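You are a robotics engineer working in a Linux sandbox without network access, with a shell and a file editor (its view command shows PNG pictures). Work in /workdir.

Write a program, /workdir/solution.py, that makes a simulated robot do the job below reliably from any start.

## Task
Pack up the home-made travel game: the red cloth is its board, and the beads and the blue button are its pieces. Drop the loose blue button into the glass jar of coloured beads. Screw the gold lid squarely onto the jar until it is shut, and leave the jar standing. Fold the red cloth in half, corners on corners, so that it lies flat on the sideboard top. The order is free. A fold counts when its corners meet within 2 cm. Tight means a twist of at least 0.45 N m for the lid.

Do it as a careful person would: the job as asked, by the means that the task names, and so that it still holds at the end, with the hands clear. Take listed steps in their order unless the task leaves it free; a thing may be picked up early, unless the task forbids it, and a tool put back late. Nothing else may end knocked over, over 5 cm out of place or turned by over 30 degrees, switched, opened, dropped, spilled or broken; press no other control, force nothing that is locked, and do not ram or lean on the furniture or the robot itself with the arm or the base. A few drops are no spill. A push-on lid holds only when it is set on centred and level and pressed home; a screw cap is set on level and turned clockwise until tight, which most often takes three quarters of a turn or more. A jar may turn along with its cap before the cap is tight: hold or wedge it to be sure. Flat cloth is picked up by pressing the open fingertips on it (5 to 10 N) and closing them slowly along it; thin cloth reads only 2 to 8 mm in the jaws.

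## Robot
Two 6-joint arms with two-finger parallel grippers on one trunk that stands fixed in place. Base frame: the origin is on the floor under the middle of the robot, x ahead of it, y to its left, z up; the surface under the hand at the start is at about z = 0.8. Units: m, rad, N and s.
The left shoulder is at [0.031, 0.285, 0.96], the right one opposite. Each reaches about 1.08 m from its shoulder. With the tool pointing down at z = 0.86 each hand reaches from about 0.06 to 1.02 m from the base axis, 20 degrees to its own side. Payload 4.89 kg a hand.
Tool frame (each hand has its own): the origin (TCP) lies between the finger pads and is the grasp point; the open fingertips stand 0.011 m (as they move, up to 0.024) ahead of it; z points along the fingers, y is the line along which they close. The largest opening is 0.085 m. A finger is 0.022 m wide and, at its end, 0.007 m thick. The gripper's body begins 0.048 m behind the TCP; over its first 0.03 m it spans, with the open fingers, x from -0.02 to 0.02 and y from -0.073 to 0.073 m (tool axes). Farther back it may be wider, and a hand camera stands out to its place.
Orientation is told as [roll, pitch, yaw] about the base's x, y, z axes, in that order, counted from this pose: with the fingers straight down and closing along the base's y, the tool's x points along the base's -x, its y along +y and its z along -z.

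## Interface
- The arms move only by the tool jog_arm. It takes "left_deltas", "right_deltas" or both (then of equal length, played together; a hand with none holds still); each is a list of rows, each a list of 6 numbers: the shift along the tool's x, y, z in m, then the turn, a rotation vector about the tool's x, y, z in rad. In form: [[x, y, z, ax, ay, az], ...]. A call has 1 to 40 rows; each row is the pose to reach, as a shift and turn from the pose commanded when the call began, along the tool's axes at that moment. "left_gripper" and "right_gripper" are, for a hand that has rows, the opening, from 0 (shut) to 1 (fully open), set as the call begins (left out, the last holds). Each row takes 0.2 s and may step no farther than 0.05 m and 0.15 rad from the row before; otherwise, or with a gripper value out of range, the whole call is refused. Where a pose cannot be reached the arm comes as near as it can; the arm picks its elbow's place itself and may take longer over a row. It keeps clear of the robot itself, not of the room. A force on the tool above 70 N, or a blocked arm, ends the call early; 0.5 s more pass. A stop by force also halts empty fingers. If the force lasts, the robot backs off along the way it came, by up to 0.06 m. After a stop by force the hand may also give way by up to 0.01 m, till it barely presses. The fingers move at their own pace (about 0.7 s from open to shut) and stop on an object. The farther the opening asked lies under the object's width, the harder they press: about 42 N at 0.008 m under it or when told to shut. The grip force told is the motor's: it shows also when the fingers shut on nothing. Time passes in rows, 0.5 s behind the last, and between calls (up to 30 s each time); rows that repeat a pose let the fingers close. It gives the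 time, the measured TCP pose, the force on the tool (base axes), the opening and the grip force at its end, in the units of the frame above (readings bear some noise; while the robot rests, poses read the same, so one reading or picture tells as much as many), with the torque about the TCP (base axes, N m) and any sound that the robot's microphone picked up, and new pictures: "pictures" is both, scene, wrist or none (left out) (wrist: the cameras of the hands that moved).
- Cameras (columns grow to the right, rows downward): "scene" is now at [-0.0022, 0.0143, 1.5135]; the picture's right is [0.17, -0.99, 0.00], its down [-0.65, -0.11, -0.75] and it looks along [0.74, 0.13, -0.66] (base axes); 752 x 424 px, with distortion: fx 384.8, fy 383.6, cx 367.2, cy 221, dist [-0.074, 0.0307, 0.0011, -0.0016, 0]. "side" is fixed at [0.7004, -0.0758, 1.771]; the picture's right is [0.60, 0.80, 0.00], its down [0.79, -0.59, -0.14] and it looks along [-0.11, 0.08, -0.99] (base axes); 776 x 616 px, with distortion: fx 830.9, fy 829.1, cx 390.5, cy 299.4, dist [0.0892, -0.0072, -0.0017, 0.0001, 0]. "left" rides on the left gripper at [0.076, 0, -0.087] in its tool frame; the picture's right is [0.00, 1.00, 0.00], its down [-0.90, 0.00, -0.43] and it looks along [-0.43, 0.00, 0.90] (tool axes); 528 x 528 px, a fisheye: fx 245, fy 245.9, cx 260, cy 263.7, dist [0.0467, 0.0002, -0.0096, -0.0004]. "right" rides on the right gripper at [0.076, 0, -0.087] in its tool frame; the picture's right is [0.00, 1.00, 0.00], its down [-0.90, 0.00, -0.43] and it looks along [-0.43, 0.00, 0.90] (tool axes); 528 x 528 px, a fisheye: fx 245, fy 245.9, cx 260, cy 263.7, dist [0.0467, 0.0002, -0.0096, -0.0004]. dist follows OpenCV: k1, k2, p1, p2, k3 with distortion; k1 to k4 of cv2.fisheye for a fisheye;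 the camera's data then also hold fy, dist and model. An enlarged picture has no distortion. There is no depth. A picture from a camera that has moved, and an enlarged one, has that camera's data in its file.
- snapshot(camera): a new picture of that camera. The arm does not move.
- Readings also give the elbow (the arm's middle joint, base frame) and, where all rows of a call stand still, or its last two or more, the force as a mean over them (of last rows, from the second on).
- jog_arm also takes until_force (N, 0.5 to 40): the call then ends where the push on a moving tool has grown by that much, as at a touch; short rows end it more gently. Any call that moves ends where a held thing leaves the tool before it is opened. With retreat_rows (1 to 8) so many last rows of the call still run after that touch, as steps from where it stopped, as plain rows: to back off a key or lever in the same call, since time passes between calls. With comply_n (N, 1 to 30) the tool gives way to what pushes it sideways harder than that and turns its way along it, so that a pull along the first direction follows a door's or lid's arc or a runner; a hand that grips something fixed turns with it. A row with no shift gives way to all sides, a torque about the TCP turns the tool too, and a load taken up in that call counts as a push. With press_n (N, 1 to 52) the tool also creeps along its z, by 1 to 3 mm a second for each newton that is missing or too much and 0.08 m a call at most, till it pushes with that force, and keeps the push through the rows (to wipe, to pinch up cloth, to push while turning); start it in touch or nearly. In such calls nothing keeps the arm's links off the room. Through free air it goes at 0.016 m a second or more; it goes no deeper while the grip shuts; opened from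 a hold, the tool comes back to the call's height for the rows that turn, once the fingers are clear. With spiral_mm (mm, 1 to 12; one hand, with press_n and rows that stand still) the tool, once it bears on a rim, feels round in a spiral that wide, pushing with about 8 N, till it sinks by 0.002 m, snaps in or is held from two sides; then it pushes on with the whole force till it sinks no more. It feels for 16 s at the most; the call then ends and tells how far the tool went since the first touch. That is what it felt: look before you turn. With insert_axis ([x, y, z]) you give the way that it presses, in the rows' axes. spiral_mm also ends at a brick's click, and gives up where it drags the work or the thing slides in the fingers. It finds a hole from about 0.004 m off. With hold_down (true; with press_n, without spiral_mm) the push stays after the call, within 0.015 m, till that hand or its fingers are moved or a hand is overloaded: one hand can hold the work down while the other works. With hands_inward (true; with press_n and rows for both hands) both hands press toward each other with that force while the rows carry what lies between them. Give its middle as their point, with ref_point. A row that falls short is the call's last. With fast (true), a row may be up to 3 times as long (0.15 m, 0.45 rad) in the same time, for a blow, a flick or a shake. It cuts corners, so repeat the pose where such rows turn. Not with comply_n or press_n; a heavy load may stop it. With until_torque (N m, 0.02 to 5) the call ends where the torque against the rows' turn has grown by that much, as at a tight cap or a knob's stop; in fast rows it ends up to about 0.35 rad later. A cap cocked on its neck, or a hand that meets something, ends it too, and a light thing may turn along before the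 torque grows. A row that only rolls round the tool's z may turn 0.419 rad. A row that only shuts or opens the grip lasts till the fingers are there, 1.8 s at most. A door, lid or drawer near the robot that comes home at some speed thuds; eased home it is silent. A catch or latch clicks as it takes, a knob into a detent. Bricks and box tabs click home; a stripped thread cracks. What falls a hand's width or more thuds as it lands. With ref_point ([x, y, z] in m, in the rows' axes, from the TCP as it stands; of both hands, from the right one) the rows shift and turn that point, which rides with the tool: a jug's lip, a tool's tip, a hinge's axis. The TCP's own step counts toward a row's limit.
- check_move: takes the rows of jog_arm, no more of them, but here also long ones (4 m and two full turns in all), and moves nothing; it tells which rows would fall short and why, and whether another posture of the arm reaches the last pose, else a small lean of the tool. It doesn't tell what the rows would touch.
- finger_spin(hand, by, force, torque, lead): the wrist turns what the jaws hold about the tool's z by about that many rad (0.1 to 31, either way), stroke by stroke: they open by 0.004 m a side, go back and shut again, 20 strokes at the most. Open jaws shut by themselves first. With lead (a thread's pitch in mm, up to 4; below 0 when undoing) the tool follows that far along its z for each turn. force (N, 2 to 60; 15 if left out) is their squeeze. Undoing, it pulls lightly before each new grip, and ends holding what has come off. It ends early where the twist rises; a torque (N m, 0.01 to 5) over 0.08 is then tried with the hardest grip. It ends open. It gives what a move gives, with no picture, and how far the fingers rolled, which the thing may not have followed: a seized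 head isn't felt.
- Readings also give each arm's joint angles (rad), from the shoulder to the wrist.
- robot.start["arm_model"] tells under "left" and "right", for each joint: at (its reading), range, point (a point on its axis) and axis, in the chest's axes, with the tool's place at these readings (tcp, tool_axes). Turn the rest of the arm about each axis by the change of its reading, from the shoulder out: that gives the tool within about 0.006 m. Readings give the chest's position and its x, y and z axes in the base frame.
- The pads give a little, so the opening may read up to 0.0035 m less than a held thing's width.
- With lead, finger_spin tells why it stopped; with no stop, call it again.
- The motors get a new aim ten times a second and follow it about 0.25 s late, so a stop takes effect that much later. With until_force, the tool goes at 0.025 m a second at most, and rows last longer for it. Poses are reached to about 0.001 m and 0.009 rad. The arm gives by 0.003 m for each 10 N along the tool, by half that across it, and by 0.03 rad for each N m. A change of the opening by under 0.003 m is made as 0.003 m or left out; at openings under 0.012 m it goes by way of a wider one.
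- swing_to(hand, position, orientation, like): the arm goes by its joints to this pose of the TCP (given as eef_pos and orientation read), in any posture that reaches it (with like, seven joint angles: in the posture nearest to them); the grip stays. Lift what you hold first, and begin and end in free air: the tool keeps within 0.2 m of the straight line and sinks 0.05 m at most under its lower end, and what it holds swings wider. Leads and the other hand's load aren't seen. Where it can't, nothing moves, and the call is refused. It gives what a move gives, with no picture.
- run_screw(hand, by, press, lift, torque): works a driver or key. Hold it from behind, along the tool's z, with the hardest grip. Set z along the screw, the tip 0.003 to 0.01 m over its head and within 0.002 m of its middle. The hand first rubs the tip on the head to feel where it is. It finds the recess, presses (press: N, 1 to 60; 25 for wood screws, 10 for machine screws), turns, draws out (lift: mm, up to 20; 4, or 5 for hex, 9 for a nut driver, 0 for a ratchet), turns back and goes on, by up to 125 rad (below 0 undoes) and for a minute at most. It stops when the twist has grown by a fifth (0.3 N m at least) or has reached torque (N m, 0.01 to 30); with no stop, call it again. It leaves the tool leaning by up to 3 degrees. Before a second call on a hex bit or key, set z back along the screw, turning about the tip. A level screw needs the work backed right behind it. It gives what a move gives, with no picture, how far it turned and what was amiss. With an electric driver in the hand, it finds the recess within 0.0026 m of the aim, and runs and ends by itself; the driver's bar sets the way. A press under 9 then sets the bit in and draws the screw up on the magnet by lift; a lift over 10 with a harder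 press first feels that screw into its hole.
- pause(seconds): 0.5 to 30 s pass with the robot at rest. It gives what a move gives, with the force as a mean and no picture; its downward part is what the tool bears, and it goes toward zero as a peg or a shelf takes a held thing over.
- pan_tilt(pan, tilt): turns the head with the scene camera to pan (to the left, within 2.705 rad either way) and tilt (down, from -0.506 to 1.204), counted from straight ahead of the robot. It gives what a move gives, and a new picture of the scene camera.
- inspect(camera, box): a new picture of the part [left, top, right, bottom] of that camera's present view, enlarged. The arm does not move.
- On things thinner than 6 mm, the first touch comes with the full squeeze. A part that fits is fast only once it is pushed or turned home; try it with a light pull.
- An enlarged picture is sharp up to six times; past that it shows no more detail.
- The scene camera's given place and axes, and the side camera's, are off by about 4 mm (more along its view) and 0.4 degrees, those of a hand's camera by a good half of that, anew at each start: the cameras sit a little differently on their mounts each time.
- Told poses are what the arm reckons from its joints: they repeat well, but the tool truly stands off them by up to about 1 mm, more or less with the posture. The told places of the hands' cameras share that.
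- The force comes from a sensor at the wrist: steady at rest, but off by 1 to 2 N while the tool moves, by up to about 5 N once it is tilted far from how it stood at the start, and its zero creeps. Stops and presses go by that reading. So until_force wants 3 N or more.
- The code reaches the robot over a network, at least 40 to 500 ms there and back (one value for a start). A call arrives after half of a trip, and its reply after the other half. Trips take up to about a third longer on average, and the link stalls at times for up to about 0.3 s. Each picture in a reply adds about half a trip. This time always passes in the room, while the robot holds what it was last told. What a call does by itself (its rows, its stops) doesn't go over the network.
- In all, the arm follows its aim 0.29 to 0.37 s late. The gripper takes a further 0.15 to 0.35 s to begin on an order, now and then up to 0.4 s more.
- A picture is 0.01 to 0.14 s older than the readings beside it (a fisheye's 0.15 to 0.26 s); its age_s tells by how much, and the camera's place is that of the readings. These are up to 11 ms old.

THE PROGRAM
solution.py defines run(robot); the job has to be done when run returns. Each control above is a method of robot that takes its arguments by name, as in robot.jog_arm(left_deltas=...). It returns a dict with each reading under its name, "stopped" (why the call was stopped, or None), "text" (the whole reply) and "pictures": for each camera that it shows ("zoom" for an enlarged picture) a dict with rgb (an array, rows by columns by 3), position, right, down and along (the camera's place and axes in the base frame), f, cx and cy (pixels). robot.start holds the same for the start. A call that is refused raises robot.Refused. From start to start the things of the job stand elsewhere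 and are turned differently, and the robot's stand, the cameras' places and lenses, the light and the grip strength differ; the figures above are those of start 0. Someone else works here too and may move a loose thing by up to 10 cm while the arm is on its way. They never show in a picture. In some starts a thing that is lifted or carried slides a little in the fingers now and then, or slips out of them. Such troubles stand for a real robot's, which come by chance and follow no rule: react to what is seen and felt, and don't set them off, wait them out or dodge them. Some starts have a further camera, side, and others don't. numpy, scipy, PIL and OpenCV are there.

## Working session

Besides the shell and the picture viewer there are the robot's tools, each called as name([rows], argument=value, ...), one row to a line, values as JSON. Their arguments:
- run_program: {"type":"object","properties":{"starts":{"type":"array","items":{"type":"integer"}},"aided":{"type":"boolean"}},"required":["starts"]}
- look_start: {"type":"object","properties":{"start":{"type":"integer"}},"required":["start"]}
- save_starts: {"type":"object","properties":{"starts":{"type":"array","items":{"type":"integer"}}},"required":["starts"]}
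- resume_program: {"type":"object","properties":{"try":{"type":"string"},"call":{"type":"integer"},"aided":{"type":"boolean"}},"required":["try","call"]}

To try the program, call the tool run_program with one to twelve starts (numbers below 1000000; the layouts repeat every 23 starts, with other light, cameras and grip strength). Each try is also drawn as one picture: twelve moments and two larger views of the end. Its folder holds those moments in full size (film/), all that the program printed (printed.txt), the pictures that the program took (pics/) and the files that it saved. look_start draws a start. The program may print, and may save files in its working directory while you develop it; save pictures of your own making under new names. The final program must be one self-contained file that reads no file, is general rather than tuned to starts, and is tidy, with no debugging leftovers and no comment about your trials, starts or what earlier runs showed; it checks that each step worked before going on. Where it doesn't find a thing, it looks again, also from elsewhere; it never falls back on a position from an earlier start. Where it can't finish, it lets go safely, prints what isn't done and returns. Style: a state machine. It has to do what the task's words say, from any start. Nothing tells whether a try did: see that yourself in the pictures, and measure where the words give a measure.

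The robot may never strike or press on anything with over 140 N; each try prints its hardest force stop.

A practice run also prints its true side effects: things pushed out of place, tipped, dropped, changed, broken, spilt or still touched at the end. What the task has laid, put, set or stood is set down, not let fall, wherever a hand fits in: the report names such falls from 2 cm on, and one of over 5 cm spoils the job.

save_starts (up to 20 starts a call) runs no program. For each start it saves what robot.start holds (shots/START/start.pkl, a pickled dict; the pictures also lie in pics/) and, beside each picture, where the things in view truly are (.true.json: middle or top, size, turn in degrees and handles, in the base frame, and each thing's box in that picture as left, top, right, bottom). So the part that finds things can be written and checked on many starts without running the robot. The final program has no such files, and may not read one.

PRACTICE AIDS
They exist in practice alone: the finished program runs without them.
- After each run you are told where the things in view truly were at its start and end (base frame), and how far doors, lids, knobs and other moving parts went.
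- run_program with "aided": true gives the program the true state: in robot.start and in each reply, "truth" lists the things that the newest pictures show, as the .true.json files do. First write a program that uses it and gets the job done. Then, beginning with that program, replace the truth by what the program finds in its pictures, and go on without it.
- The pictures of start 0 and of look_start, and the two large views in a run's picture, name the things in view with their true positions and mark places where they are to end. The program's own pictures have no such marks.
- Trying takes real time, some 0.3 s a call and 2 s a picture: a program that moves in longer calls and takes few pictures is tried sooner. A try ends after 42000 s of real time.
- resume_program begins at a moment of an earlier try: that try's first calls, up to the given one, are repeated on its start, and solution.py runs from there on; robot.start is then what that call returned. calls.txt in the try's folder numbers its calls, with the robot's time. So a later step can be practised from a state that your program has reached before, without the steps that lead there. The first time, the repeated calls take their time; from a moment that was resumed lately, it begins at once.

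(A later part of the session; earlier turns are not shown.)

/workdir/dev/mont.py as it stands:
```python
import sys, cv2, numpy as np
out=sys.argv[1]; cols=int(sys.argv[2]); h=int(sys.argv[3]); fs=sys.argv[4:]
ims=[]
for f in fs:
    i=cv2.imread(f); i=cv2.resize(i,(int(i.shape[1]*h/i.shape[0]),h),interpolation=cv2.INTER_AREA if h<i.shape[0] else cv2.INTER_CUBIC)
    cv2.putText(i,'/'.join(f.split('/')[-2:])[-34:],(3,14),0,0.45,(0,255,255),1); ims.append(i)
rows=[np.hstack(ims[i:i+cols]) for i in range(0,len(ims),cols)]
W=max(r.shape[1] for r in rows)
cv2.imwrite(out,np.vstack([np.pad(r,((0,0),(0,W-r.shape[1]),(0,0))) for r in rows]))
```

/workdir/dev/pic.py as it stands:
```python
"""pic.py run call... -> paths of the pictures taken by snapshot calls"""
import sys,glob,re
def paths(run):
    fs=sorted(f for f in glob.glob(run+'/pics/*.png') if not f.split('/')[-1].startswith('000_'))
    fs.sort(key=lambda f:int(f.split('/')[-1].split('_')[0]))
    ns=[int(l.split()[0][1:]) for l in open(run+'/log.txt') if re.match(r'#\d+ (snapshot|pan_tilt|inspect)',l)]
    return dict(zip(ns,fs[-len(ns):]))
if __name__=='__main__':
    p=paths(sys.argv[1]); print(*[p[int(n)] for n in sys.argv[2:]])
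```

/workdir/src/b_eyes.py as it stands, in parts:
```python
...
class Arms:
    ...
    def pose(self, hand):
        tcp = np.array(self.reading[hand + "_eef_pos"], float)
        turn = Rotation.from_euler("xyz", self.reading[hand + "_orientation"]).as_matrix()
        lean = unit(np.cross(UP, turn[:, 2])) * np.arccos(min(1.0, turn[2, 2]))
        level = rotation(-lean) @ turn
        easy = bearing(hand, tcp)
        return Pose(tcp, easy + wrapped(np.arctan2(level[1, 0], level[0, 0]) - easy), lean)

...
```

run_program(starts=[0,5,9,3,10,18], aided=true)

```text
start 0: the program ran to its end; ended at 453 s after 224 calls; force stops 0; side effects: none; picture: runs/014_start0/film.png
truly, at the start (base frame, m): button middle [0.713, -0.184, 0.802], turned -161.0 degrees; bead jar middle [0.814, 0.03, 0.854], turned -67.0 degrees; red patch middle [0.62, -0.02, 0.8], its own corners [[0.489, -0.096, 0.8], [0.739, -0.114, 0.8], [0.751, 0.056, 0.8], [0.501, 0.073, 0.8]], 100% lying open; sideboard top top [0.67, 0.15, 0.8], turned -90.0 degrees; press dial middle [0.461, 0.29, 0.85], turned to 0.0 degrees (shut 0.0, open 270.0); press power key middle [0.468, 0.355, 0.832], slid to -0.0 (shut 0.0, open 0.002); press platen middle [0.637, 0.57, 1.048], turned to 55.0 degrees (shut 0.0, open 55.0); heat press middle [0.623, 0.485, 0.867], turned -90.0 degrees; heart pattern middle [0.535, -0.38, 0.8], its own corners [[0.425, -0.235, 0.8], [0.435, -0.532, 0.8], [0.645, -0.525, 0.8], [0.635, -0.228, 0.8]], 100% lying open; lid middle [0.82, 0.13, 0.807], turned -90.0 degrees
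truly, at the end (base frame, m): button middle [0.821, 0.042, 0.835], turned 156.0 degrees; bead jar middle [0.816, 0.03, 0.854], turned -66.0 degrees; red patch middle [0.556, -0.024, 0.803], its own corners [[0.493, -0.098, 0.8], [0.509, -0.111, 0.813], [0.509, 0.058, 0.81], [0.516, 0.071, 0.8]], 49% lying open; sideboard top top [0.67, 0.15, 0.8], turned -90.0 degrees; press dial middle [0.461, 0.29, 0.85], turned to 0.0 degrees (shut 0.0, open 270.0); press power key middle [0.468, 0.355, 0.832], slid to -0.0 (shut 0.0, open 0.002); heart pattern middle [0.535, -0.38, 0.8], its own corners [[0.425, -0.235, 0.8], [0.435, -0.532, 0.8], [0.645, -0.525, 0.8], [0.635, -0.228, 0.8]], 100% lying open; heat press middle [0.623, 0.485, 0.867], turned -90.0 degrees; press platen middle [0.637, 0.57, 1.048], turned to 55.0 degrees (shut 0.0, open 55.0)
truly, parts that move: press dial turns from 0 (shut) to 270 (open) degrees: 0 at the start, 0 to 0 on the way, 0 at the end; press power key slides from 0 (shut) to 2 (open) mm: -0 at the start, -0 to -0 on the way, -0 at the end; press platen turns from 0 (shut) to 55 (open) degrees: 55 at the start, 55 to 55 on the way, 55 at the end; small buttons drawer slides from 0 (shut) to 90 (open) mm: 0 at the start, 0 to 0 on the way, 0 at the end; small stones drawer slides from 0 (shut) to 90 (open) mm: 0 at the start, 0 to 0 on the way, 0 at the end; small thread drawer slides from 0 (shut) to 90 (open) mm: 0 at the start, 0 to 0 on the way, 0 at the end; small spares drawer slides from 0 (shut) to 90 (open) mm: 0 at the start, 0 to 0 on the way, 0 at the end; top sideboard drawer slides from 0 (shut) to 408 (open) mm: 0 at the start, 0 to 0 on the way, 0 at the end
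    twist 0.66 N m, drawn down by 1.3 mm
    the cloth is not to be seen
    the cloth does not lie open
    the cloth does not lie open
    the cloth does not lie open
    the cloth does not lie open
    the cloth does not lie open
NOT done: the cloth is folded

start 5: the program ran to its end; ended at 429 s after 238 calls; force stops 0; side effects: none; picture: runs/014_start5/film.png
truly, at the start (base frame, m): button middle [0.83, -0.186, 0.802], turned 92.0 degrees; bead jar middle [1.002, 0.183, 0.854], turned -95.0 degrees; red patch middle [0.72, -0.02, 0.8], its own corners [[0.589, -0.096, 0.8], [0.839, -0.114, 0.8], [0.851, 0.056, 0.8], [0.601, 0.074, 0.8]], 100% lying open; sideboard top top [0.77, 0.15, 0.8], turned -90.0 degrees; press dial middle [0.561, 0.29, 0.85], turned to 0.0 degrees (shut 0.0, open 270.0); press power key middle [0.568, 0.355, 0.832], slid to -0.0 (shut 0.0, open 0.002); heart pattern middle [0.635, -0.38, 0.8], its own corners [[0.525, -0.235, 0.8], [0.535, -0.532, 0.8], [0.745, -0.525, 0.8], [0.735, -0.228, 0.8]], 100% lying open; press platen middle [0.737, 0.57, 1.048], turned to 55.0 degrees (shut 0.0, open 55.0); heat press middle [0.722, 0.485, 0.867], turned -90.0 degrees
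truly, at the end (base frame, m): button middle [1.006, 0.183, 0.834], turned 104.0 degrees; bead jar middle [0.994, 0.183, 0.854], turned -94.0 degrees; red patch middle [0.658, -0.022, 0.803], its own corners [[0.598, -0.097, 0.8], [0.615, -0.109, 0.813], [0.608, 0.059, 0.809], [0.614, 0.072, 0.8]], 48% lying open; sideboard top top [0.77, 0.15, 0.8], turned -90.0 degrees; press dial middle [0.561, 0.29, 0.85], turned to 0.0 degrees (shut 0.0, open 270.0); press power key middle [0.568, 0.355, 0.832], slid to -0.0 (shut 0.0, open 0.002); heart pattern middle [0.635, -0.38, 0.8], its own corners [[0.525, -0.235, 0.8], [0.535, -0.532, 0.8], [0.745, -0.525, 0.8], [0.735, -0.228, 0.8]], 100% lying open
truly, parts that move: press dial turns from 0 (shut) to 270 (open) degrees: 0 at the start, 0 to 0 on the way, 0 at the end; press power key slides from 0 (shut) to 2 (open) mm: -0 at the start, -0 to -0 on the way, -0 at the end; press platen turns from 0 (shut) to 55 (open) degrees: 55 at the start, 55 to 55 on the way, 55 at the end; small buttons drawer slides from 0 (shut) to 90 (open) mm: 0 at the start, 0 to 0 on the way, 0 at the end; small stones drawer slides from 0 (shut) to 90 (open) mm: 0 at the start, 0 to 0 on the way, 0 at the end; small thread drawer slides from 0 (shut) to 90 (open) mm: 0 at the start, 0 to 0 on the way, 0 at the end; small spares drawer slides from 0 (shut) to 90 (open) mm: 0 at the start, 0 to 0 on the way, 0 at the end; top sideboard drawer slides from 0 (shut) to 408 (open) mm: 0 at the start, 0 to 0 on the way, 0 at the end
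    twist 0.71 N m, drawn down by 3.0 mm
    the cloth is not to be seen
    the cloth does not lie open
    the cloth does not lie open
    the cloth does not lie open
    the cloth does not lie open
    the cloth does not lie open
NOT done: the cloth is folded

start 9: the program ran to its end; ended at 616 s after 322 calls; force stops 0; side effects: heart sheet was pushed out of place; picture: runs/014_start9/film.png
truly, at the start (base frame, m): button middle [0.771, -0.371, 0.802], turned 89.0 degrees; bead jar middle [0.811, 0.031, 0.854], turned 75.0 degrees; red patch middle [0.671, -0.02, 0.8], its own corners [[0.54, -0.096, 0.8], [0.79, -0.114, 0.8], [0.802, 0.056, 0.8], [0.552, 0.074, 0.8]], 100% lying open; sideboard top top [0.72, 0.15, 0.8], turned -90.0 degrees; press dial middle [0.511, 0.29, 0.85], turned to 0.0 degrees (shut 0.0, open 270.0); press power key middle [0.518, 0.355, 0.832], slid to -0.0 (shut 0.0, open 0.002); press platen middle [0.687, 0.57, 1.048], turned to 55.0 degrees (shut 0.0, open 55.0)
truly, at the end (base frame, m): button middle [0.817, 0.031, 0.834], turned 27.0 degrees; bead jar middle [0.813, 0.032, 0.854], turned 65.0 degrees; red patch middle [0.611, -0.022, 0.803], its own corners [[0.55, -0.097, 0.8], [0.572, -0.112, 0.812], [0.559, 0.055, 0.809], [0.565, 0.072, 0.8]], 49% lying open; sideboard top top [0.72, 0.15, 0.8], turned -90.0 degrees; press dial middle [0.511, 0.29, 0.85], turned to 0.0 degrees (shut 0.0, open 270.0); press power key middle [0.518, 0.355, 0.832], slid to -0.0 (shut 0.0, open 0.002); heart pattern middle [0.532, -0.382, 0.8], its own corners [[0.417, -0.242, 0.797], [0.438, -0.538, 0.8], [0.648, -0.522, 0.8], [0.626, -0.226, 0.8]], 100% lying open; heat press middle [0.672, 0.485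, 0.867], turned -90.0 degrees
truly, parts that move: press dial turns from 0 (shut) to 270 (open) degrees: 0 at the start, 0 to 0 on the way, 0 at the end; press power key slides from 0 (shut) to 2 (open) mm: -0 at the start, -0 to -0 on the way, -0 at the end; press platen turns from 0 (shut) to 55 (open) degrees: 55 at the start, 54.6 to 55 on the way, 55 at the end; small buttons drawer slides from 0 (shut) to 90 (open) mm: 0 at the start, 0 to 0 on the way, 0 at the end; small stones drawer slides from 0 (shut) to 90 (open) mm: 0 at the start, 0 to 0 on the way, 0 at the end; small thread drawer slides from 0 (shut) to 90 (open) mm: 0 at the start, 0 to 0 on the way, 0 at the end; small spares drawer slides from 0 (shut) to 90 (open) mm: 0 at the start, 0 to 0 on the way, 0 at the end; top sideboard drawer slides from 0 (shut) to 408 (open) mm: 0 at the start, 0 to 0 on the way, 0 at the end
    the lid has slid in the fingers
    a move was stopped: stopped in row 15 (left hand): the arm was blocked; the commanded pose is now the measured one
    a move was stopped: stopped in row 3 (left hand): the arm was blocked; the commanded pose is now the measured one
    there is no room to hold the jar where it stands
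    twist 0.70 N m, drawn down by 2.2 mm
    the cloth is not to be seen
    the cloth does not lie open
    the cloth does not lie open
    the cloth does not lie open
    the cloth does not lie open
    the cloth does not lie open
    the jar is 1.7 cm from where it was
NOT done: the cloth is folded

start 3: the program ran to its end; ended at 472 s after 224 calls; force stops 0; side effects: bead jar was pushed out of place; picture: runs/014_start3/film.png
truly, at the start (base frame, m): button middle [0.875, -0.053, 0.802], turned 31.0 degrees; bead jar middle [0.789, -0.01, 0.854], turned -28.0 degrees; red patch middle [0.62, 0.03, 0.8], its own corners [[0.489, -0.046, 0.8], [0.739, -0.064, 0.8], [0.751, 0.106, 0.8], [0.501, 0.123, 0.8]], 100% lying open; sideboard top top [0.67, 0.2, 0.8], turned -90.0 degrees; press platen middle [0.637, 0.62, 1.048], turned to 55.0 degrees (shut 0.0, open 55.0); press dial middle [0.461, 0.34, 0.85], turned to 0.0 degrees (shut 0.0, open 270.0); press power key middle [0.468, 0.405, 0.832], slid to -0.0 (shut 0.0, open 0.002); heart pattern middle [0.535, -0.33, 0.8], its own corners [[0.425, -0.185, 0.8], [0.435, -0.482, 0.8], [0.645, -0.475, 0.8], [0.635, -0.178, 0.8]], 100% lying open; heat press middle [0.623, 0.535, 0.867], turned -90.0 degrees
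truly, at the end (base frame, m): button middle [0.465, -0.096, 0.834], turned -18.0 degrees; bead jar middle [0.46, -0.108, 0.854], turned -28.0 degrees; red patch middle [0.457, -0.072, 0.868], its own corners [[0.442, -0.097, 0.899], [0.427, -0.082, 0.818], [0.404, -0.001, 0.798], [0.409, -0.093, 0.857]], 22% lying open; sideboard top top [0.67, 0.2, 0.8], turned -90.0 degrees; press dial middle [0.461, 0.34, 0.85], turned to 0.0 degrees (shut 0.0, open 270.0); lid middle [0.46, -0.108, 0.904], turned -67.0 degrees; press power key middle [0.468, 0.405, 0.832], slid to -0.0 (shut 0.0, open 0.002); heart pattern middle [0.535, -0.33, 0.8], its own corners [[0.425, -0.185, 0.8], [0.435, -0.482, 0.8], [0.645, -0.475, 0.8], [0.635, -0.178, 0.8]], 100% lying open; heat press middle [0.623, 0.535, 0.867], turned -90.0 degrees
truly, parts that move: press platen turns from 0 (shut) to 55 (open) degrees: 55 at the start, 54.5 to 55 on the way, 54.5 at the end; press dial turns from 0 (shut) to 270 (open) degrees: 0 at the start, 0 to 0 on the way, 0 at the end; press power key slides from 0 (shut) to 2 (open) mm: -0 at the start, -0 to -0 on the way, -0 at the end; small buttons drawer slides from 0 (shut) to 90 (open) mm: 0 at the start, 0 to 0 on the way, 0 at the end; small stones drawer slides from 0 (shut) to 90 (open) mm: 0 at the start, 0 to 0 on the way, 0 at the end; small thread drawer slides from 0 (shut) to 90 (open) mm: 0 at the start, 0 to 0 on the way, 0 at the end; small spares drawer slides from 0 (shut) to 90 (open) mm: 0 at the start, 0 to 0 on the way, 0 at the end; top sideboard drawer slides from 0 (shut) to 408 (open) mm: 0 at the start, 0 to 0 on the way, 0 at the end
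    the jar is 1.6 cm from where it was
    the lid has not sunk onto the thread
    twist 0.68 N m, drawn down by 6.6 mm
    a move was refused: row 1 steps farther than a row can; nothing moved
    the left hand fell short of its goal
    the left hand fell short of its goal
    the left hand fell short of its goal
    the left hand fell short of its goal
    the left hand fell short of its goal
    the left hand fell short of its goal
NOT done: the cloth is folded
NOT done: the jar stands in its own place

start 10: the program ran to its end; ended at 553 s after 256 calls; force stops 0; side effects: none; picture: runs/014_start10/film.png
truly, at the start (base frame, m): button middle [0.878, -0.215, 0.802], turned 101.0 degrees; bead jar middle [0.91, -0.108, 0.854], turned 160.0 degrees; red patch middle [0.72, -0.07, 0.8], its own corners [[0.589, -0.146, 0.8], [0.839, -0.164, 0.8], [0.851, 0.006, 0.8], [0.601, 0.023, 0.8]], 100% lying open; sideboard top top [0.77, 0.1, 0.8], turned -90.0 degrees; press dial middle [0.561, 0.24, 0.85], turned to 0.0 degrees (shut 0.0, open 270.0); press power key middle [0.568, 0.305, 0.832], slid to -0.0 (shut 0.0, open 0.002); press platen middle [0.737, 0.52, 1.048], turned to 55.0 degrees (shut 0.0, open 55.0); heat press middle [0.723, 0.435, 0.867], turned -90.0 degrees; heart pattern middle [0.635, -0.43, 0.8], its own corners [[0.525, -0.285, 0.8], [0.535, -0.582, 0.8], [0.745, -0.575, 0.8], [0.735, -0.278, 0.8]], 100% lying open
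truly, at the end (base frame, m): button middle [0.922, -0.113, 0.836], turned 75.0 degrees; bead jar middle [0.912, -0.107, 0.854], turned 159.0 degrees; red patch middle [0.658, -0.071, 0.803], its own corners [[0.596, -0.146, 0.8], [0.618, -0.157, 0.816], [0.607, 0.009, 0.812], [0.613, 0.023, 0.8]], 49% lying open; sideboard top top [0.77, 0.1, 0.8], turned -90.0 degrees; press dial middle [0.561, 0.24, 0.85], turned to 0.0 degrees (shut 0.0, open 270.0); press power key middle [0.568, 0.305, 0.832], slid to -0.0 (shut 0.0, open 0.002)
truly, parts that move: press dial turns from 0 (shut) to 270 (open) degrees: 0 at the start, 0 to 0 on the way, 0 at the end; press power key slides from 0 (shut) to 2 (open) mm: -0 at the start, -0 to -0 on the way, -0 at the end; press platen turns from 0 (shut) to 55 (open) degrees: 55 at the start, 55 to 55 on the way, 55 at the end; small buttons drawer slides from 0 (shut) to 90 (open) mm: 0 at the start, 0 to 0 on the way, 0 at the end; small stones drawer slides from 0 (shut) to 90 (open) mm: 0 at the start, 0 to 0 on the way, 0 at the end; small thread drawer slides from 0 (shut) to 90 (open) mm: 0 at the start, 0 to 0 on the way, 0 at the end; small spares drawer slides from 0 (shut) to 90 (open) mm: 0 at the start, 0 to 0 on the way, 0 at the end; top sideboard drawer slides from 0 (shut) to 408 (open) mm: 0 at the start, 0 to 0 on the way, 0 at the end
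    the button is 9.5 cm from where it was
    twist 0.66 N m, drawn down by 1.7 mm
    the cloth is not to be seen
    the cloth does not lie open
    the cloth does not lie open
    the cloth does not lie open
    the cloth does not lie open
    the cloth does not lie open
NOT done: the cloth is folded

start 18: the program ran to its end; ended at 447 s after 251 calls; force stops 0; side effects: none; picture: runs/014_start18/film.png
truly, at the start (base frame, m): button middle [0.74, -0.27, 0.802], turned 52.0 degrees; bead jar middle [0.729, 0.161, 0.854], turned -77.0 degrees; red patch middle [0.62, -0.02, 0.8], its own corners [[0.489, -0.096, 0.8], [0.739, -0.114, 0.8], [0.751, 0.056, 0.8], [0.501, 0.074, 0.8]], 100% lying open; sideboard top top [0.67, 0.15, 0.8], turned -90.0 degrees; press dial middle [0.461, 0.29, 0.85], turned to 0.0 degrees (shut 0.0, open 270.0); press power key middle [0.468, 0.355, 0.832], slid to -0.0 (shut 0.0, open 0.002); press platen middle [0.637, 0.57, 1.048], turned to 55.0 degrees (shut 0.0, open 55.0); heat press middle [0.622, 0.485, 0.867], turned -90.0 degrees; heart pattern middle [0.535, -0.38, 0.8], its own corners [[0.425, -0.235, 0.8], [0.435, -0.532, 0.8], [0.645, -0.525, 0.8], [0.635, -0.228, 0.8]], 100% lying open; small buttons drawer middle [0.851, -0.359, 0.885], slid to 0.0 (shut 0.0, open 0.09); pen pot middle [0.86, -0.18, 0.849], turned -90.0 degrees
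truly, at the end (base frame, m): button middle [0.731, 0.157, 0.834], turned 43.0 degrees; bead jar middle [0.73, 0.162, 0.854], turned -78.0 degrees; red patch middle [0.56, -0.022, 0.803], its own corners [[0.5, -0.099, 0.8], [0.515, -0.108, 0.81], [0.513, 0.058, 0.809], [0.514, 0.07, 0.8]], 48% lying open; sideboard top top [0.67, 0.15, 0.8], turned -90.0 degrees; press dial middle [0.461, 0.29, 0.85], turned to 0.0 degrees (shut 0.0, open 270.0); press power key middle [0.468, 0.355, 0.832], slid to -0.0 (shut 0.0, open 0.002); heart pattern middle [0.535, -0.38, 0.8], its own corners [[0.425, -0.235, 0.8], [0.435, -0.532, 0.8], [0.645, -0.525, 0.8], [0.635, -0.228, 0.8]], 100% lying open; heat press middle [0.622, 0.485, 0.867], turned -90.0 degrees; press platen middle [0.637, 0.57, 1.048], turned to 55.0 degrees (shut 0.0, open 55.0)
truly, parts that move: press dial turns from 0 (shut) to 270 (open) degrees: 0 at the start, 0 to 0 on the way, 0 at the end; press power key slides from 0 (shut) to 2 (open) mm: -0 at the start, -0 to -0 on the way, -0 at the end; press platen turns from 0 (shut) to 55 (open) degrees: 55 at the start, 55 to 55 on the way, 55 at the end; small buttons drawer slides from 0 (shut) to 90 (open) mm: 0 at the start, 0 to 0 on the way, 0 at the end; small stones drawer slides from 0 (shut) to 90 (open) mm: 0 at the start, 0 to 0 on the way, 0 at the end; small thread drawer slides from 0 (shut) to 90 (open) mm: 0 at the start, 0 to 0 on the way, 0 at the end; small spares drawer slides from 0 (shut) to 90 (open) mm: 0 at the start, 0 to 0 on the way, 0 at the end; top sideboard drawer slides from 0 (shut) to 408 (open) mm: 0 at the start, 0 to 0 on the way, 0 at the end
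    a move was stopped: stopped in row 22 (right hand): the held thing left the tool; the commanded pose is now the measured one
    twist 0.66 N m, drawn down by 2.0 mm
    the cloth is not to be seen
    the cloth does not lie open
    the cloth does not lie open
    the cloth does not lie open
    the cloth does not lie open
    the cloth does not lie open
NOT done: the cloth is folded
```

```bash
cd /workdir && cat > dev/lg.sh <<'E'
# lg.sh run from to : log lines between two calls
awk -v a="$2" -v b="$3" '/^#/{n=substr($1,2)+0} n>=a&&n<=b' /workdir/runs/$1/log.txt | grep -v "snapshot\|'left_gripper': 1.0, 'right\|^DBG {" | sed -e 's/the force on the tool changed by as much.*/TOUCH/' -e "s/; the commanded pose.*//" -e "s/left_gripper\|right_gripper/g/g" -e "s/[{}']//g" -e 's/, /,/g' | { if [ -z "$4" ]; then sed -e "s/(red patch[^)]*)//"; else sed -e "s/(\(bead jar\|lid\|button\)[^)]*)//g"; fi; } | uniq | cut -c1-220
E
sh dev/lg.sh 014_start3 58 128 | grep -v 'l n2  p'
```

```text
  TRUE (button,[0.806,0.055,0.802],0) (bead jar,[0.461,-0.106,0.854],0)  (lid,[0.82,0.18,0.807],0)
111 s: pick_button
#59 116.0 r n18  p[0.3293,-0.2793,1.1006] o[0.0,0.003,-0.004] F[0.5,0.0,0.1] T-0.01 w0.0 g28.5 
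#60 121.0 l n18 g: 0.424 p[0.8062,0.0545,0.9249] o[0.0,0.003,-0.253] F[0.1,-0.2,0.6] T0.01 w0.036 g0.0 
  TRUE (button,[0.806,0.055,0.802],0) (bead jar,[0.461,-0.106,0.854],0)  (lid,[0.82,0.18,0.807],0)
#62 124.5 l n8 until_force: 8 p[0.8039,0.0546,0.8652] o[0.001,-0.004,-0.253] F[0.2,0.4,0.4] T0.0 w0.036 g0.0 
  TRUE (button,[0.806,0.055,0.802],0) (bead jar,[0.461,-0.106,0.854],0)  (lid,[0.82,0.18,0.807],0)
#64 127.1 l n5 until_force: 8 p[0.8058,0.0536,0.8284] o[0.002,-0.003,-0.262] F[0.5,0.0,0.2] T0.01 w0.036 g0.0 
#65 128.6 l n5 until_force: 4 p[0.8056,0.0536,0.8235] o[0.002,-0.002,-0.262] F[0.2,0.2,1.1] T0.01 w0.036 g0.0 STOP stopped in row 4 (left hand): TOUCH
#66 129.6 l n1  p[0.8056,0.0537,0.8247] o[0.002,-0.003,-0.262] F[0.2,0.2,0.3] T0.0 w0.036 g0.1 
#67 131.1 l n1 g: 0.0 p[0.8057,0.0537,0.8248] o[0.0,0.005,-0.262] F[0.1,0.6,0.7] T0.0 w0.0217 g34.7 
131 s: drop_button
#68 138.9 l n31  p[0.4703,-0.1165,0.9692] o[-0.005,-0.253,-0.717] F[-0.1,0.4,-0.3] T-0.03 w0.0217 g34.9 
  TRUE (button,[0.475,-0.12,0.947],15) (bead jar,[0.461,-0.106,0.854],0) 
#71 142.6 l n8 until_force: 4 p[0.4571,-0.1024,0.9274] o[0.009,-0.253,-0.719] F[-0.4,0.5,1.4] T0.0 w0.0217 g35.0 
#72 145.3 l n3 g: 0.318 p[0.4569,-0.1025,0.9276] o[0.009,-0.255,-0.728] F[-0.4,0.5,0.7] T-0.01 w0.0279 g0.1 
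#73 146.7 l n3  p[0.4564,-0.1027,0.97] o[-0.004,-0.244,-0.717] F[0.0,0.8,-0.2] T-0.03 w0.0279 g0.0 
#74 150.1 l n13  p[0.4949,-0.0568,0.9699] o[-0.251,0.005,0.876] F[-0.8,0.3,0.2] T0.01 w0.0279 g0.1 
  TRUE (button,[0.469,-0.095,0.836],17) (bead jar,[0.461,-0.106,0.854],0)  (lid,[0.82,0.18,0.807],0)
DBG blue 298
150 s: choose
150 s: bring_lid
150 s: hold_jar
#76 153.6 l n13  p[0.3287,0.2797,1.0987] o[-0.002,-0.004,0.002] F[0.5,0.0,0.3] T-0.01 w0.0279 g0.0 
#77 160.6 r n26 g: 1.0 p[0.4499,-0.1917,1.0] o[0.015,1.327,-1.684] F[-6.3,-2.8,-3.4] T-0.75 w0.0853 g0.0 
#78 162.4 r n4  p[0.4487,-0.1916,0.8761] o[-0.016,1.328,-1.711] F[-6.3,-2.6,-3.7] T-0.73 w0.0853 g0.0 
#79 164.4 r n4 until_force: 8 p[0.4501,-0.1917,0.8457] o[-0.011,1.321,-1.714] F[-6.3,-2.9,-3.7] T-0.74 w0.0853 g0.0 
#80 168.6 l n14 g: 1.0 p[0.4607,-0.1065,0.9695] o[0.0,0.0,1.48] F[0.4,0.2,0.5] T0.01 w0.0849 g0.0 
  TRUE (button,[0.469,-0.095,0.835],17) (bead jar,[0.461,-0.106,0.854],0) 
#82 172.8 r n9 until_force: 6 p[0.4607,-0.1136,0.8368] o[0.021,1.33,-1.675] F[-6.6,-2.6,-3.7] T-0.82 w0.0853 g0.0 
#83 174.9 r n1 g: 0.0 p[0.4606,-0.1136,0.8368] o[0.019,1.33,-1.675] F[-6.3,-2.8,-3.6] T-0.78 w0.0707 g34.5 
  TRUE (button,[0.469,-0.095,0.835],17) (bead jar,[0.461,-0.105,0.854],0) 
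175 s: pick_lid
#85 179.0 l n16 g: 1.0 p[0.8191,0.1798,0.92] o[-0.002,0.005,-0.105] F[0.4,0.2,0.7] T0.0 w0.0849 g0.0 
  TRUE (button,[0.469,-0.095,0.835],17) (bead jar,[0.462,-0.105,0.854],0)  (lid,[0.82,0.18,0.807],0)
#87 182.5 l n7 until_force: 8 p[0.8195,0.1787,0.8617] o[0.0,-0.004,-0.105] F[0.7,0.0,0.7] T0.01 w0.0849 g0.1 
  TRUE (button,[0.469,-0.095,0.835],17) (bead jar,[0.461,-0.105,0.854],0)  (lid,[0.82,0.18,0.807],0)
#89 185.2 l n6 until_force: 8 p[0.8198,0.1794,0.8213] o[-0.002,0.004,-0.112] F[0.7,0.4,0.5] T0.01 w0.0849 g0.1 
#90 187.5 l n1 g: 0.0 p[0.8197,0.1793,0.8215] o[-0.002,0.004,-0.112] F[0.7,0.3,0.5] T0.0 w0.0608 g34.6 
188 s: seat_lid
#91 196.5 l n35  p[0.4614,-0.1072,0.9394] o[-0.003,-0.007,1.482] F[1.0,0.2,0.3] T0.01 w0.0601 g32.0 
  TRUE (button,[0.469,-0.095,0.835],17) (bead jar,[0.461,-0.106,0.854],0)  (lid,[0.463,-0.096,0.916],1)
DBG overhang 0.02 -0.0034999999999999996
#93 197.8 l n11 until_force: 3 p[0.4615,-0.1071,0.9389] o[-0.003,-0.007,1.482] F[1.2,0.1,0.8] T0.01 w0.0601 g31.7 STOP stopped in row 3 (left hand): TOUCH
#94 215.2 l n3 press_n: 8,spiral_mm: 6 p[0.4586,-0.1077,0.9339] o[-0.038,-0.004,1.464] F[3.1,4.8,7.8] T-0.05 w0.0601 g32.4 
  EX [the left tool went since the first touch: [-0.003,-0.0007,-0.0049]]
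    the lid has not sunk onto the thread
215 s: recover
#95 224.2 l n36  p[0.8166,0.1785,0.8304] o[-0.012,0.007,-0.112] F[-4.2,-0.3,15.5] T0.12 w0.0601 g32.8 
#96 224.9 l n8 until_force: 4 p[0.8169,0.1789,0.8305] o[-0.012,0.005,-0.111] F[0.6,-0.1,0.8] T-0.01 w0.0601 g32.3 STOP stopped in row 1 (left hand): TOUCH
#97 226.3 l n1 g: 1.0 p[0.8168,0.1788,0.8305] o[-0.012,0.007,-0.112] F[0.4,-0.5,-0.1] T0.0 w0.0853 g0.1 
#98 227.8 l n4  p[0.8177,0.1794,0.8901] o[-0.012,0.007,-0.112] F[0.8,0.2,-0.3] T-0.01 w0.0853 g0.2 
  TRUE (button,[0.468,-0.095,0.835],15) (bead jar,[0.461,-0.106,0.854],0)  (lid,[0.817,0.185,0.807],0)
#100 229.0 l n1 g: 1.0 p[0.8177,0.1794,0.8899] o[-0.012,0.007,-0.112] F[0.5,0.0,-0.2] T-0.02 w0.0853 g0.2 
#101 230.9 l n6  p[0.818,0.1804,1.0] o[-0.012,0.005,-0.112] F[0.6,0.0,-0.2] T-0.03 w0.0853 g0.0 
#102 234.9 l n16  p[0.3309,0.2783,1.1025] o[0.005,0.007,0.0] F[1.2,-0.2,0.3] T0.0 w0.0853 g0.1 
#103 236.5 r n1 g: 1.0 p[0.4606,-0.1137,0.8368] o[0.019,1.33,-1.678] F[-6.4,-2.6,-4.1] T-0.77 w0.0853 g0.2 
#104 239.5 r n11  p[0.4503,-0.191,0.9996] o[-0.002,1.325,-1.7] F[-6.2,-3.0,-4.1] T-0.76 w0.0853 g0.0 
240 s: survey
  TRUE (button,[0.468,-0.095,0.835],14) (bead jar,[0.461,-0.106,0.854],0)  (lid,[0.817,0.185,0.807],0)
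257 s: choose
257 s: bring_lid
257 s: hold_jar
#117 262.7 l n15  p[0.3299,0.2803,1.0991] o[-0.005,-0.002,-0.004] F[1.0,0.0,0.0] T0.0 w0.0853 g0.0 
#118 270.6 r n36 g: 1.0 p[0.4503,-0.191,1.0001] o[0.009,1.323,-1.688] F[-6.7,-2.6,-3.8] T-0.82 w0.0853 g0.1 
#119 272.2 r n4  p[0.4505,-0.1899,0.8755] o[0.002,1.326,-1.689] F[-5.9,-2.9,-4.0] T-0.68 w0.0853 g0.1 
#120 274.2 r n3 until_force: 8 p[0.4496,-0.1911,0.8465] o[0.002,1.325,-1.698] F[-6.3,-2.3,-3.7] T-0.76 w0.0853 g0.1 
#121 278.0 l n15 g: 1.0 p[0.4621,-0.1046,0.9691] o[0.002,-0.003,1.485] F[0.5,0.2,0.4] T0.0 w0.0853 g0.1 
  TRUE (button,[0.468,-0.095,0.835],14) (bead jar,[0.461,-0.106,0.854],0) 
#123 282.2 r n9 until_force: 6 p[0.4604,-0.1134,0.836] o[-0.002,1.333,-1.693] F[-6.4,-3.1,-3.1] T-0.76 w0.0853 g0.0 
#124 284.3 r n1 g: 0.0 p[0.4604,-0.1134,0.836] o[0.0,1.333,-1.693] F[-6.3,-4.2,-3.5] T-0.74 w0.0707 g34.3 
  TRUE (button,[0.468,-0.095,0.835],14) (bead jar,[0.461,-0.106,0.854],0) 
284 s: pick_lid
#126 288.4 l n16 g: 1.0 p[0.8195,0.1873,0.9227] o[-0.004,-0.002,-0.098] F[0.7,-0.3,0.0] T0.0 w0.0853 g0.0 
  TRUE (button,[0.468,-0.095,0.835],14) (bead jar,[0.461,-0.106,0.854],0)  (lid,[0.817,0.185,0.807],0)
#128 292.0 l n8 until_force: 8 p[0.817,0.1852,0.8612] o[0.005,-0.001,-0.098] F[0.7,0.4,0.3] T0.0 w0.0853 g0.1 
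```

```bash
cd /workdir && grep -n -B1 'blocked' runs/014_start9/log.txt | cut -c1-200; grep -n -B1 ' s: fold_cloth\| s: check_fold\|not to be seen' runs/014_start0/log.txt | cut -c1-100
```

```text
113-146 s: recover
114:#66 151.6 l n24  p[0.7688, 0.2071, 0.8608] o[0.005, 0.002, 0.894] F[-0.2, -0.2, 0.4] T-0.02 w0.06 g23.7 STOP stopped in row 15 (left hand): the arm was blocked; the commanded pose is now the measu
115-  EX ['the left forearm leant on something, up to 22 N', 'hardest press of base, trunk or arm so far: 33 N']
116:    a move was stopped: stopped in row 15 (left hand): the arm was blocked; the commanded pose is now the measured one
--
120-  EX ['the left forearm leant on something, up to 18 N', 'hardest press of base, trunk or arm so far: 33 N']
121:#69 158.9 l n10  p[0.768, 0.2053, 0.8298] o[0.002, 0.002, 0.892] F[0.1, -0.1, 0.1] T-0.01 w0.072 g0.1 STOP stopped in row 3 (left hand): the arm was blocked; the commanded pose is now the measured
122-  EX ['the left forearm leant on something, up to 37 N', 'hardest press of base, trunk or arm so far: 33 N']
123:#70 160.0 l n19  p[0.7673, 0.2055, 0.8437] o[0.003, 0.002, 0.892] F[-0.2, -0.6, 0.8] T-0.02 w0.072 g0.1 STOP stopped in row 3 (left hand): the arm was blocked; the commanded pose is now the measur
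124-  EX ['the left forearm leant on something, up to 27 N', 'hardest press of base, trunk or arm so far: 33 N']
125:    a move was stopped: stopped in row 3 (left hand): the arm was blocked; the commanded pose is now the measured one
152-#94 215.5 r n1 {'press_n': 8, 'left_gripper': 0.0, 'right_gripper': 0.0} p[0.7257, -0.0993, 0.82
153:216 s: fold_cloth
--
161-  TRUE ('button', [0.594, 0.183, 0.835], 10) ('bead jar', [0.591, 0.171, 0.854], 0) ('red patch'
162:    the cloth is not to be seen
```

```bash
cd /workdir && grep -h '^DBG {' runs/014_start3/log.txt | head -2 | cut -c1-500;  for s in 0 5 9 10 18; do grep -h '^DBG {' runs/014_start$s/log.txt | head -1 | sed 's/.*{.box/box/' | cut -c1-120; done; sh dev/lg.sh 014_start3 13 26 | cut -c1-170; sh dev/lg.sh 014_start9 62 75; grep -h 'leant' runs/014_*/log.txt | wc -l; grep -B1 -m3 'leant' runs/014_start3/log.txt | cut -c1-200;  sh dev/lg.sh 014_start0 88 102 c
```

```text
DBG {'jar': array([ 0.7886, -0.0108]), 'lid': array([0.8197, 0.1787]), 'button': array([ 0.8741, -0.0538]), 'pen pot': array([ 0.8582, -0.1302])} {'box': array([ 0.855 , -0.3585]), 'press': array([0.56 , 0.384]), 'wall': array([1.4575, 0.    ])} {'left': array([ 0.0015, -0.0008, -0.002 , -0.0012,  0.0015,  0.0028]), 'right': array([ 0.0015,  0.0004, -0.0042, -0.0051,  0.0029, -0.0035])}
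DBG {'jar': array([0.6052, 0.2072]), 'lid': array([0.8196, 0.1785]), 'button': array([ 0.8742, -0.0537]), 'pen pot': array([ 0.8582, -0.1301])} {'box': array([ 0.855 , -0.3585]), 'press': array([0.56 , 0.384]), 'wall': array([1.4575, 0.    ])} {'left': array([ 0.0015, -0.0008, -0.002 , -0.0012,  0.0015,  0.0028]), 'right': array([ 0.0015,  0.0004, -0.0042, -0.0051,  0.0029, -0.0035])}
box': array([ 0.8535, -0.408 ]), 'press': array([0.556, 0.332]), 'wall': array([1.456, 0.   ])} {'left': array([ 0.0007,
box': array([ 0.9535, -0.41  ]), 'press': array([0.656, 0.335]), 'wall': array([1.5585, 0.    ])} {'left': array([ 0.001
box': array([ 0.904, -0.41 ]), 'press': array([0.609, 0.335]), 'wall': array([1.5065, 0.    ])} {'left': array([-0.0008,
box': array([ 0.9555, -0.4585]), 'press': array([0.658, 0.284]), 'wall': array([1.558, 0.   ])} {'left': array([-0.0007,
box': array([ 0.8525, -0.4085]), 'press': array([0.555, 0.334]), 'wall': array([1.4575, 0.    ])} {'left': array([-0.   
#13 20.1 l n15  p[0.3303,0.2806,1.0994] o[0.0,-0.002,-0.002] F[0.5,-0.1,0.0] T0.0 w0.0853 g0.0 
#14 23.3 r n12 g: 1.0 p[0.7682,-0.0168,1.0117] o[0.0,-0.199,0.307] F[-0.4,0.1,-0.6] T-0.02 w0.0853 g0.0 
  TRUE (button,[0.875,-0.053,0.802],0) (bead jar,[0.789,-0.01,0.854],0)  (lid,[0.82,0.18,0.807],0)
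#16 26.8 r n7 until_force: 8 p[0.7793,-0.0134,0.9532] o[0.0,-0.199,0.316] F[0.0,0.4,-0.5] T0.0 w0.0853 g0.1 
  TRUE (button,[0.875,-0.053,0.802],0) (bead jar,[0.789,-0.01,0.854],0)  (lid,[0.82,0.18,0.807],0)
#18 29.8 r n6 until_force: 8 p[0.7873,-0.0094,0.9138] o[0.0,-0.199,0.316] F[-0.4,-0.2,-0.4] T0.02 w0.0853 g0.0 
#19 32.2 r n1 g: 0.0 p[0.7873,-0.0094,0.914] o[-0.002,-0.197,0.307] F[0.2,-0.2,-0.2] T0.03 w0.0533 g34.5 
#20 37.0 r n20  p[0.5927,0.2204,0.9244] o[-0.005,-0.199,0.307] F[0.6,-1.4,2.4] T-0.01 w0.0539 g34.9 
#21 38.2 r n8 until_force: 4 p[0.5925,0.2204,0.9244] o[-0.003,-0.201,0.307] F[0.9,-0.8,0.7] T-0.02 w0.0539 g35.2 STOP stopped in row 3 (right hand): TOUCH
#22 39.6 r n1 g: 1.0 p[0.5925,0.2203,0.9244] o[-0.001,-0.2,0.307] F[0.3,0.2,-0.7] T0.01 w0.0853 g0.0 
#23 41.4 r n5  p[0.5814,0.2171,0.9834] o[-0.001,-0.2,0.307] F[0.0,0.3,-1.2] T-0.03 w0.0853 g0.0 
  TRUE (button,[0.875,-0.053,0.802],0) (bead jar,[0.605,0.208,0.854],0)  (lid,[0.82,0.18,0.807],0)
    the jar is 1.6 cm from where it was
41 s: recover
#25 42.5 r n1 g: 1.0 p[0.5814,0.2171,0.9831] o[-0.003,-0.2,0.307] F[-0.1,0.5,-0.9] T-0.04 w0.0853 g0.0 
#26 43.5 r n1  p[0.5783,0.216,0.9999] o[-0.001,-0.2,0.307] F[-0.1,-0.2,-0.8] T-0.02 w0.0853 g0.0 
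44 s: survey
#62 135.7 l n5 until_force: 8 p[0.8706,0.13,0.8209] o[0.0,-0.002,-0.145] F[-0.2,-0.5,0.4] T-0.01 w0.0852 g0.1 
#63 138.0 l n1 g: 0.0 p[0.8706,0.13,0.8211] o[0.0,-0.002,-0.145] F[-0.4,-0.5,0.8] T0.0 w0.0605 g25.5 
138 s: seat_lid
#64 145.8 l n24  p[0.638,0.1717,0.9408] o[-0.004,0.003,1.993] F[0.1,-0.1,0.7] T-0.01 w0.06 g23.6 
  EX [the left forearm leant on something,up to 50 N,hardest press of base,trunk or arm so far: 33 N]
  TRUE (button,[0.637,0.178,0.835],4) (bead jar,[0.639,0.171,0.854],0)  (lid,[0.639,0.172,0.933],1)
DBG overhang 0.02 0.0075
    the lid has slid in the fingers
146 s: recover
#66 151.6 l n24  p[0.7688,0.2071,0.8608] o[0.005,0.002,0.894] F[-0.2,-0.2,0.4] T-0.02 w0.06 g23.7 STOP stopped in row 15 (left hand): the arm was blocked
  EX [the left forearm leant on something,up to 22 N,hardest press of base,trunk or arm so far: 33 N]
    a move was stopped: stopped in row 15 (left hand): the arm was blocked
#67 156.3 l n18 until_force: 4 p[0.7681,0.2055,0.8188] o[0.004,0.002,0.892] F[0.1,-0.5,0.7] T-0.01 w0.06 g23.6 STOP stopped in row 18 (left hand): TOUCH
  EX [the left forearm leant on something,up to 31 N,hardest press of base,trunk or arm so far: 33 N]
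#68 157.7 l n1 g: 0.847 p[0.7683,0.2056,0.8189] o[0.005,0.001,0.891] F[-0.1,-0.5,0.4] T-0.02 w0.072 g0.1 
  EX [the left forearm leant on something,up to 18 N,hardest press of base,trunk or arm so far: 33 N]
#69 158.9 l n10  p[0.768,0.2053,0.8298] o[0.002,0.002,0.892] F[0.1,-0.1,0.1] T-0.01 w0.072 g0.1 STOP stopped in row 3 (left hand): the arm was blocked
  EX [the left forearm leant on something,up to 37 N,hardest press of base,trunk or arm so far: 33 N]
#70 160.0 l n19  p[0.7673,0.2055,0.8437] o[0.003,0.002,0.892] F[-0.2,-0.6,0.8] T-0.02 w0.072 g0.1 STOP stopped in row 3 (left hand): the arm was blocked
  EX [the left forearm leant on something,up to 27 N,hardest press of base,trunk or arm so far: 33 N]
    a move was stopped: stopped in row 3 (left hand): the arm was blocked
160 s: survey
  EX [the left forearm leant on something,up to 8 N,hardest press of base,trunk or arm so far: 33 N]
  TRUE (button,[0.641,0.17,0.835],3) (bead jar,[0.641,0.163,0.854],0)  (lid,[0.77,0.206,0.807],0)
  EX [hardest press of base,trunk or arm so far: 33 N]
  TRUE (button,[0.641,0.17,0.835],3) (bead jar,[0.641,0.163,0.854],0)  (lid,[0.77,0.206,0.807],0)
14
#168 387.4 r n40 {'left_gripper': 0.224, 'right_gripper': 0.224} p[0.7621, 0.1589, 0.9996] o[-0.009, -0.19, 1.595] F[-1.2, -1.0, -0.8] T-0.03 w0.0195 g0.1 
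  EX ['right hand out of reach, approached as far as the arm can: row 34 (row 34: joint 3 at its end (1 is at the shoulder); short by 0.003 m and 0.017 rad)', 'the left forearm leant on something, up 
--
#169 392.7 r n17 {'left_gripper': 1.0, 'right_gripper': 1.0} p[0.7126, 0.0923, 1.07] o[0.002, -0.197, 0.002] F[-0.3, 0.6, -0.9] T-0.03 w0.0853 g0.1 
  EX ['the left forearm leant on something, up to 14 N']
--
#188 417.4 r n13 {'left_gripper': 0.224, 'right_gripper': 0.224} p[0.7801, 0.1023, 1.0384] o[-0.105, -0.016, 1.669] F[-0.2, -0.5, -1.0] T0.0 w0.0192 g0.1 
  EX ['right hand out of reach, approached as far as the arm can: row 5 (row 5: joint 3 at its end (1 is at the shoulder); short by 0.027 m and 0.087 rad)', 'the left forearm leant on something, up to
#88 204.2 l n34 g: 0.224,g: 0.224 p[0.6673,0.0488,0.9368] o[0.004,-0.054,-1.635] F[-1.0,-0.3,-0.2] T0.0 w0.0196 g0.0 
#88 204.2 r n34 g: 0.224,g: 0.224 p[0.6577,-0.0934,0.9353] o[0.002,-0.056,1.503] F[-0.1,0.1,0.4] T-0.01 w0.0192 g0.1 
  TRUE   (red patch,[[0.489,-0.096,0.8],[0.739,-0.114,0.8],[0.751,0.056,0.8],[0.501,0.073,0.8]],0.801) 
DBG cloth Cloth(near=left: array([0.5025,0.0715]),right: array([ 0.4905,-0.0945]),far=left: array([0.7485,0.0555]),right: array([ 0.7365,-0.1125]))
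#91 206.6 l n3 g: 0.224,g: 0.224 p[0.7354,0.0444,0.8429] o[-0.003,-0.052,-1.644] F[-1.3,-0.3,0.2] T0.0 w0.0196 g0.0 
#91 206.6 r n3 g: 0.224,g: 0.224 p[0.7258,-0.1005,0.8435] o[0.0,-0.047,1.504] F[-0.1,-0.3,0.0] T-0.02 w0.0192 g0.1 
#92 207.7 l n1  p[0.736,0.0444,0.8308] o[-0.003,-0.044,-1.635] F[-1.7,-0.6,0.6] T0.02 w0.0196 g0.0 
#92 207.7 r n1  p[0.7252,-0.0996,0.8311] o[-0.004,-0.047,1.504] F[0.2,0.7,0.1] T0.0 w0.0188 g0.1 
#93 209.6 l n5 press_n: 8 p[0.7363,0.0445,0.8241] o[-0.002,-0.042,-1.635] F[-3.1,0.6,9.2] T0.03 w0.0196 g0.7 
#93 209.6 r n5 press_n: 8 p[0.7257,-0.0994,0.8251] o[-0.004,-0.046,1.504] F[-1.3,0.3,8.9] T0.0 w0.0192 g0.6 
#94 215.5 l n1 press_n: 8,g: 0.0,g: 0.0 p[0.7363,0.044,0.824] o[0.002,-0.042,-1.634] F[-2.4,-0.3,8.2] T0.03 w0.0016 g14.1 
#94 215.5 r n1 press_n: 8,g: 0.0,g: 0.0 p[0.7257,-0.0993,0.825] o[-0.009,-0.047,1.499] F[0.5,0.4,7.1] T0.02 w0.0016 g41.7 
216 s: fold_cloth
#95 217.3 l n4  p[0.7173,0.0461,0.8774] o[-0.003,-0.052,-1.642] F[-0.8,-0.7,0.0] T0.01 w0.0016 g13.6 
#95 217.3 r n4  p[0.7065,-0.0983,0.877] o[0.007,-0.052,1.497] F[0.8,0.1,0.0] T-0.02 w0.0016 g42.3 
#96 220.2 l n10  p[0.5492,0.0568,0.8961] o[0.0,-0.053,-1.642] F[-1.1,0.2,0.4] T0.0 w0.0016 g14.0 
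#96 220.2 r n10  p[0.5392,-0.0872,0.896] o[-0.002,-0.056,1.508] F[-0.3,0.5,0.2] T0.0 w0.0016 g41.8 
  TRUE   (red patch,[[0.501,-0.095,0.8],[0.544,-0.1,0.869],[0.554,0.068,0.871],[0.515,0.074,0.8]],0.88) 
    the cloth is not to be seen
220 s: recover
#99 222.4 l n1 g: 0.16 p[0.5493,0.0568,0.8961] o[-0.002,-0.053,-1.642] F[-0.9,0.3,0.3] T0.01 w0.0136 g0.1 
#100 224.5 l n6  p[0.5494,0.0626,1.0002] o[-0.002,-0.053,-1.642] F[-1.4,-0.1,-0.5] T0.02 w0.0136 g0.0 
#101 226.0 r n1 g: 0.16 p[0.5394,-0.0873,0.896] o[-0.002,-0.054,1.508] F[-0.3,0.2,0.5] T0.0 w0.0136 g0.1 
#102 228.1 r n6  p[0.5384,-0.0933,0.9997] o[-0.002,-0.054,1.508] F[0.9,0.4,-0.3] T-0.04 w0.0136 g0.1 
228 s: survey
```

```bash
cd /workdir && ls runs/014_start9/film; python3 dev/mont.py /tmp/m.png 3 500 $(python3 dev/pic.py runs/014_start0 97 98 104) $(python3 dev/pic.py runs/014_start3 2 5 3)
```

```text
00_0s.png
01_28s.png
02_51s.png
03_75s.png
04_110s.png
05_146s.png
06_207s.png
07_259s.png
08_330s.png
09_412s.png
10_516s.png
11_616s.png
```

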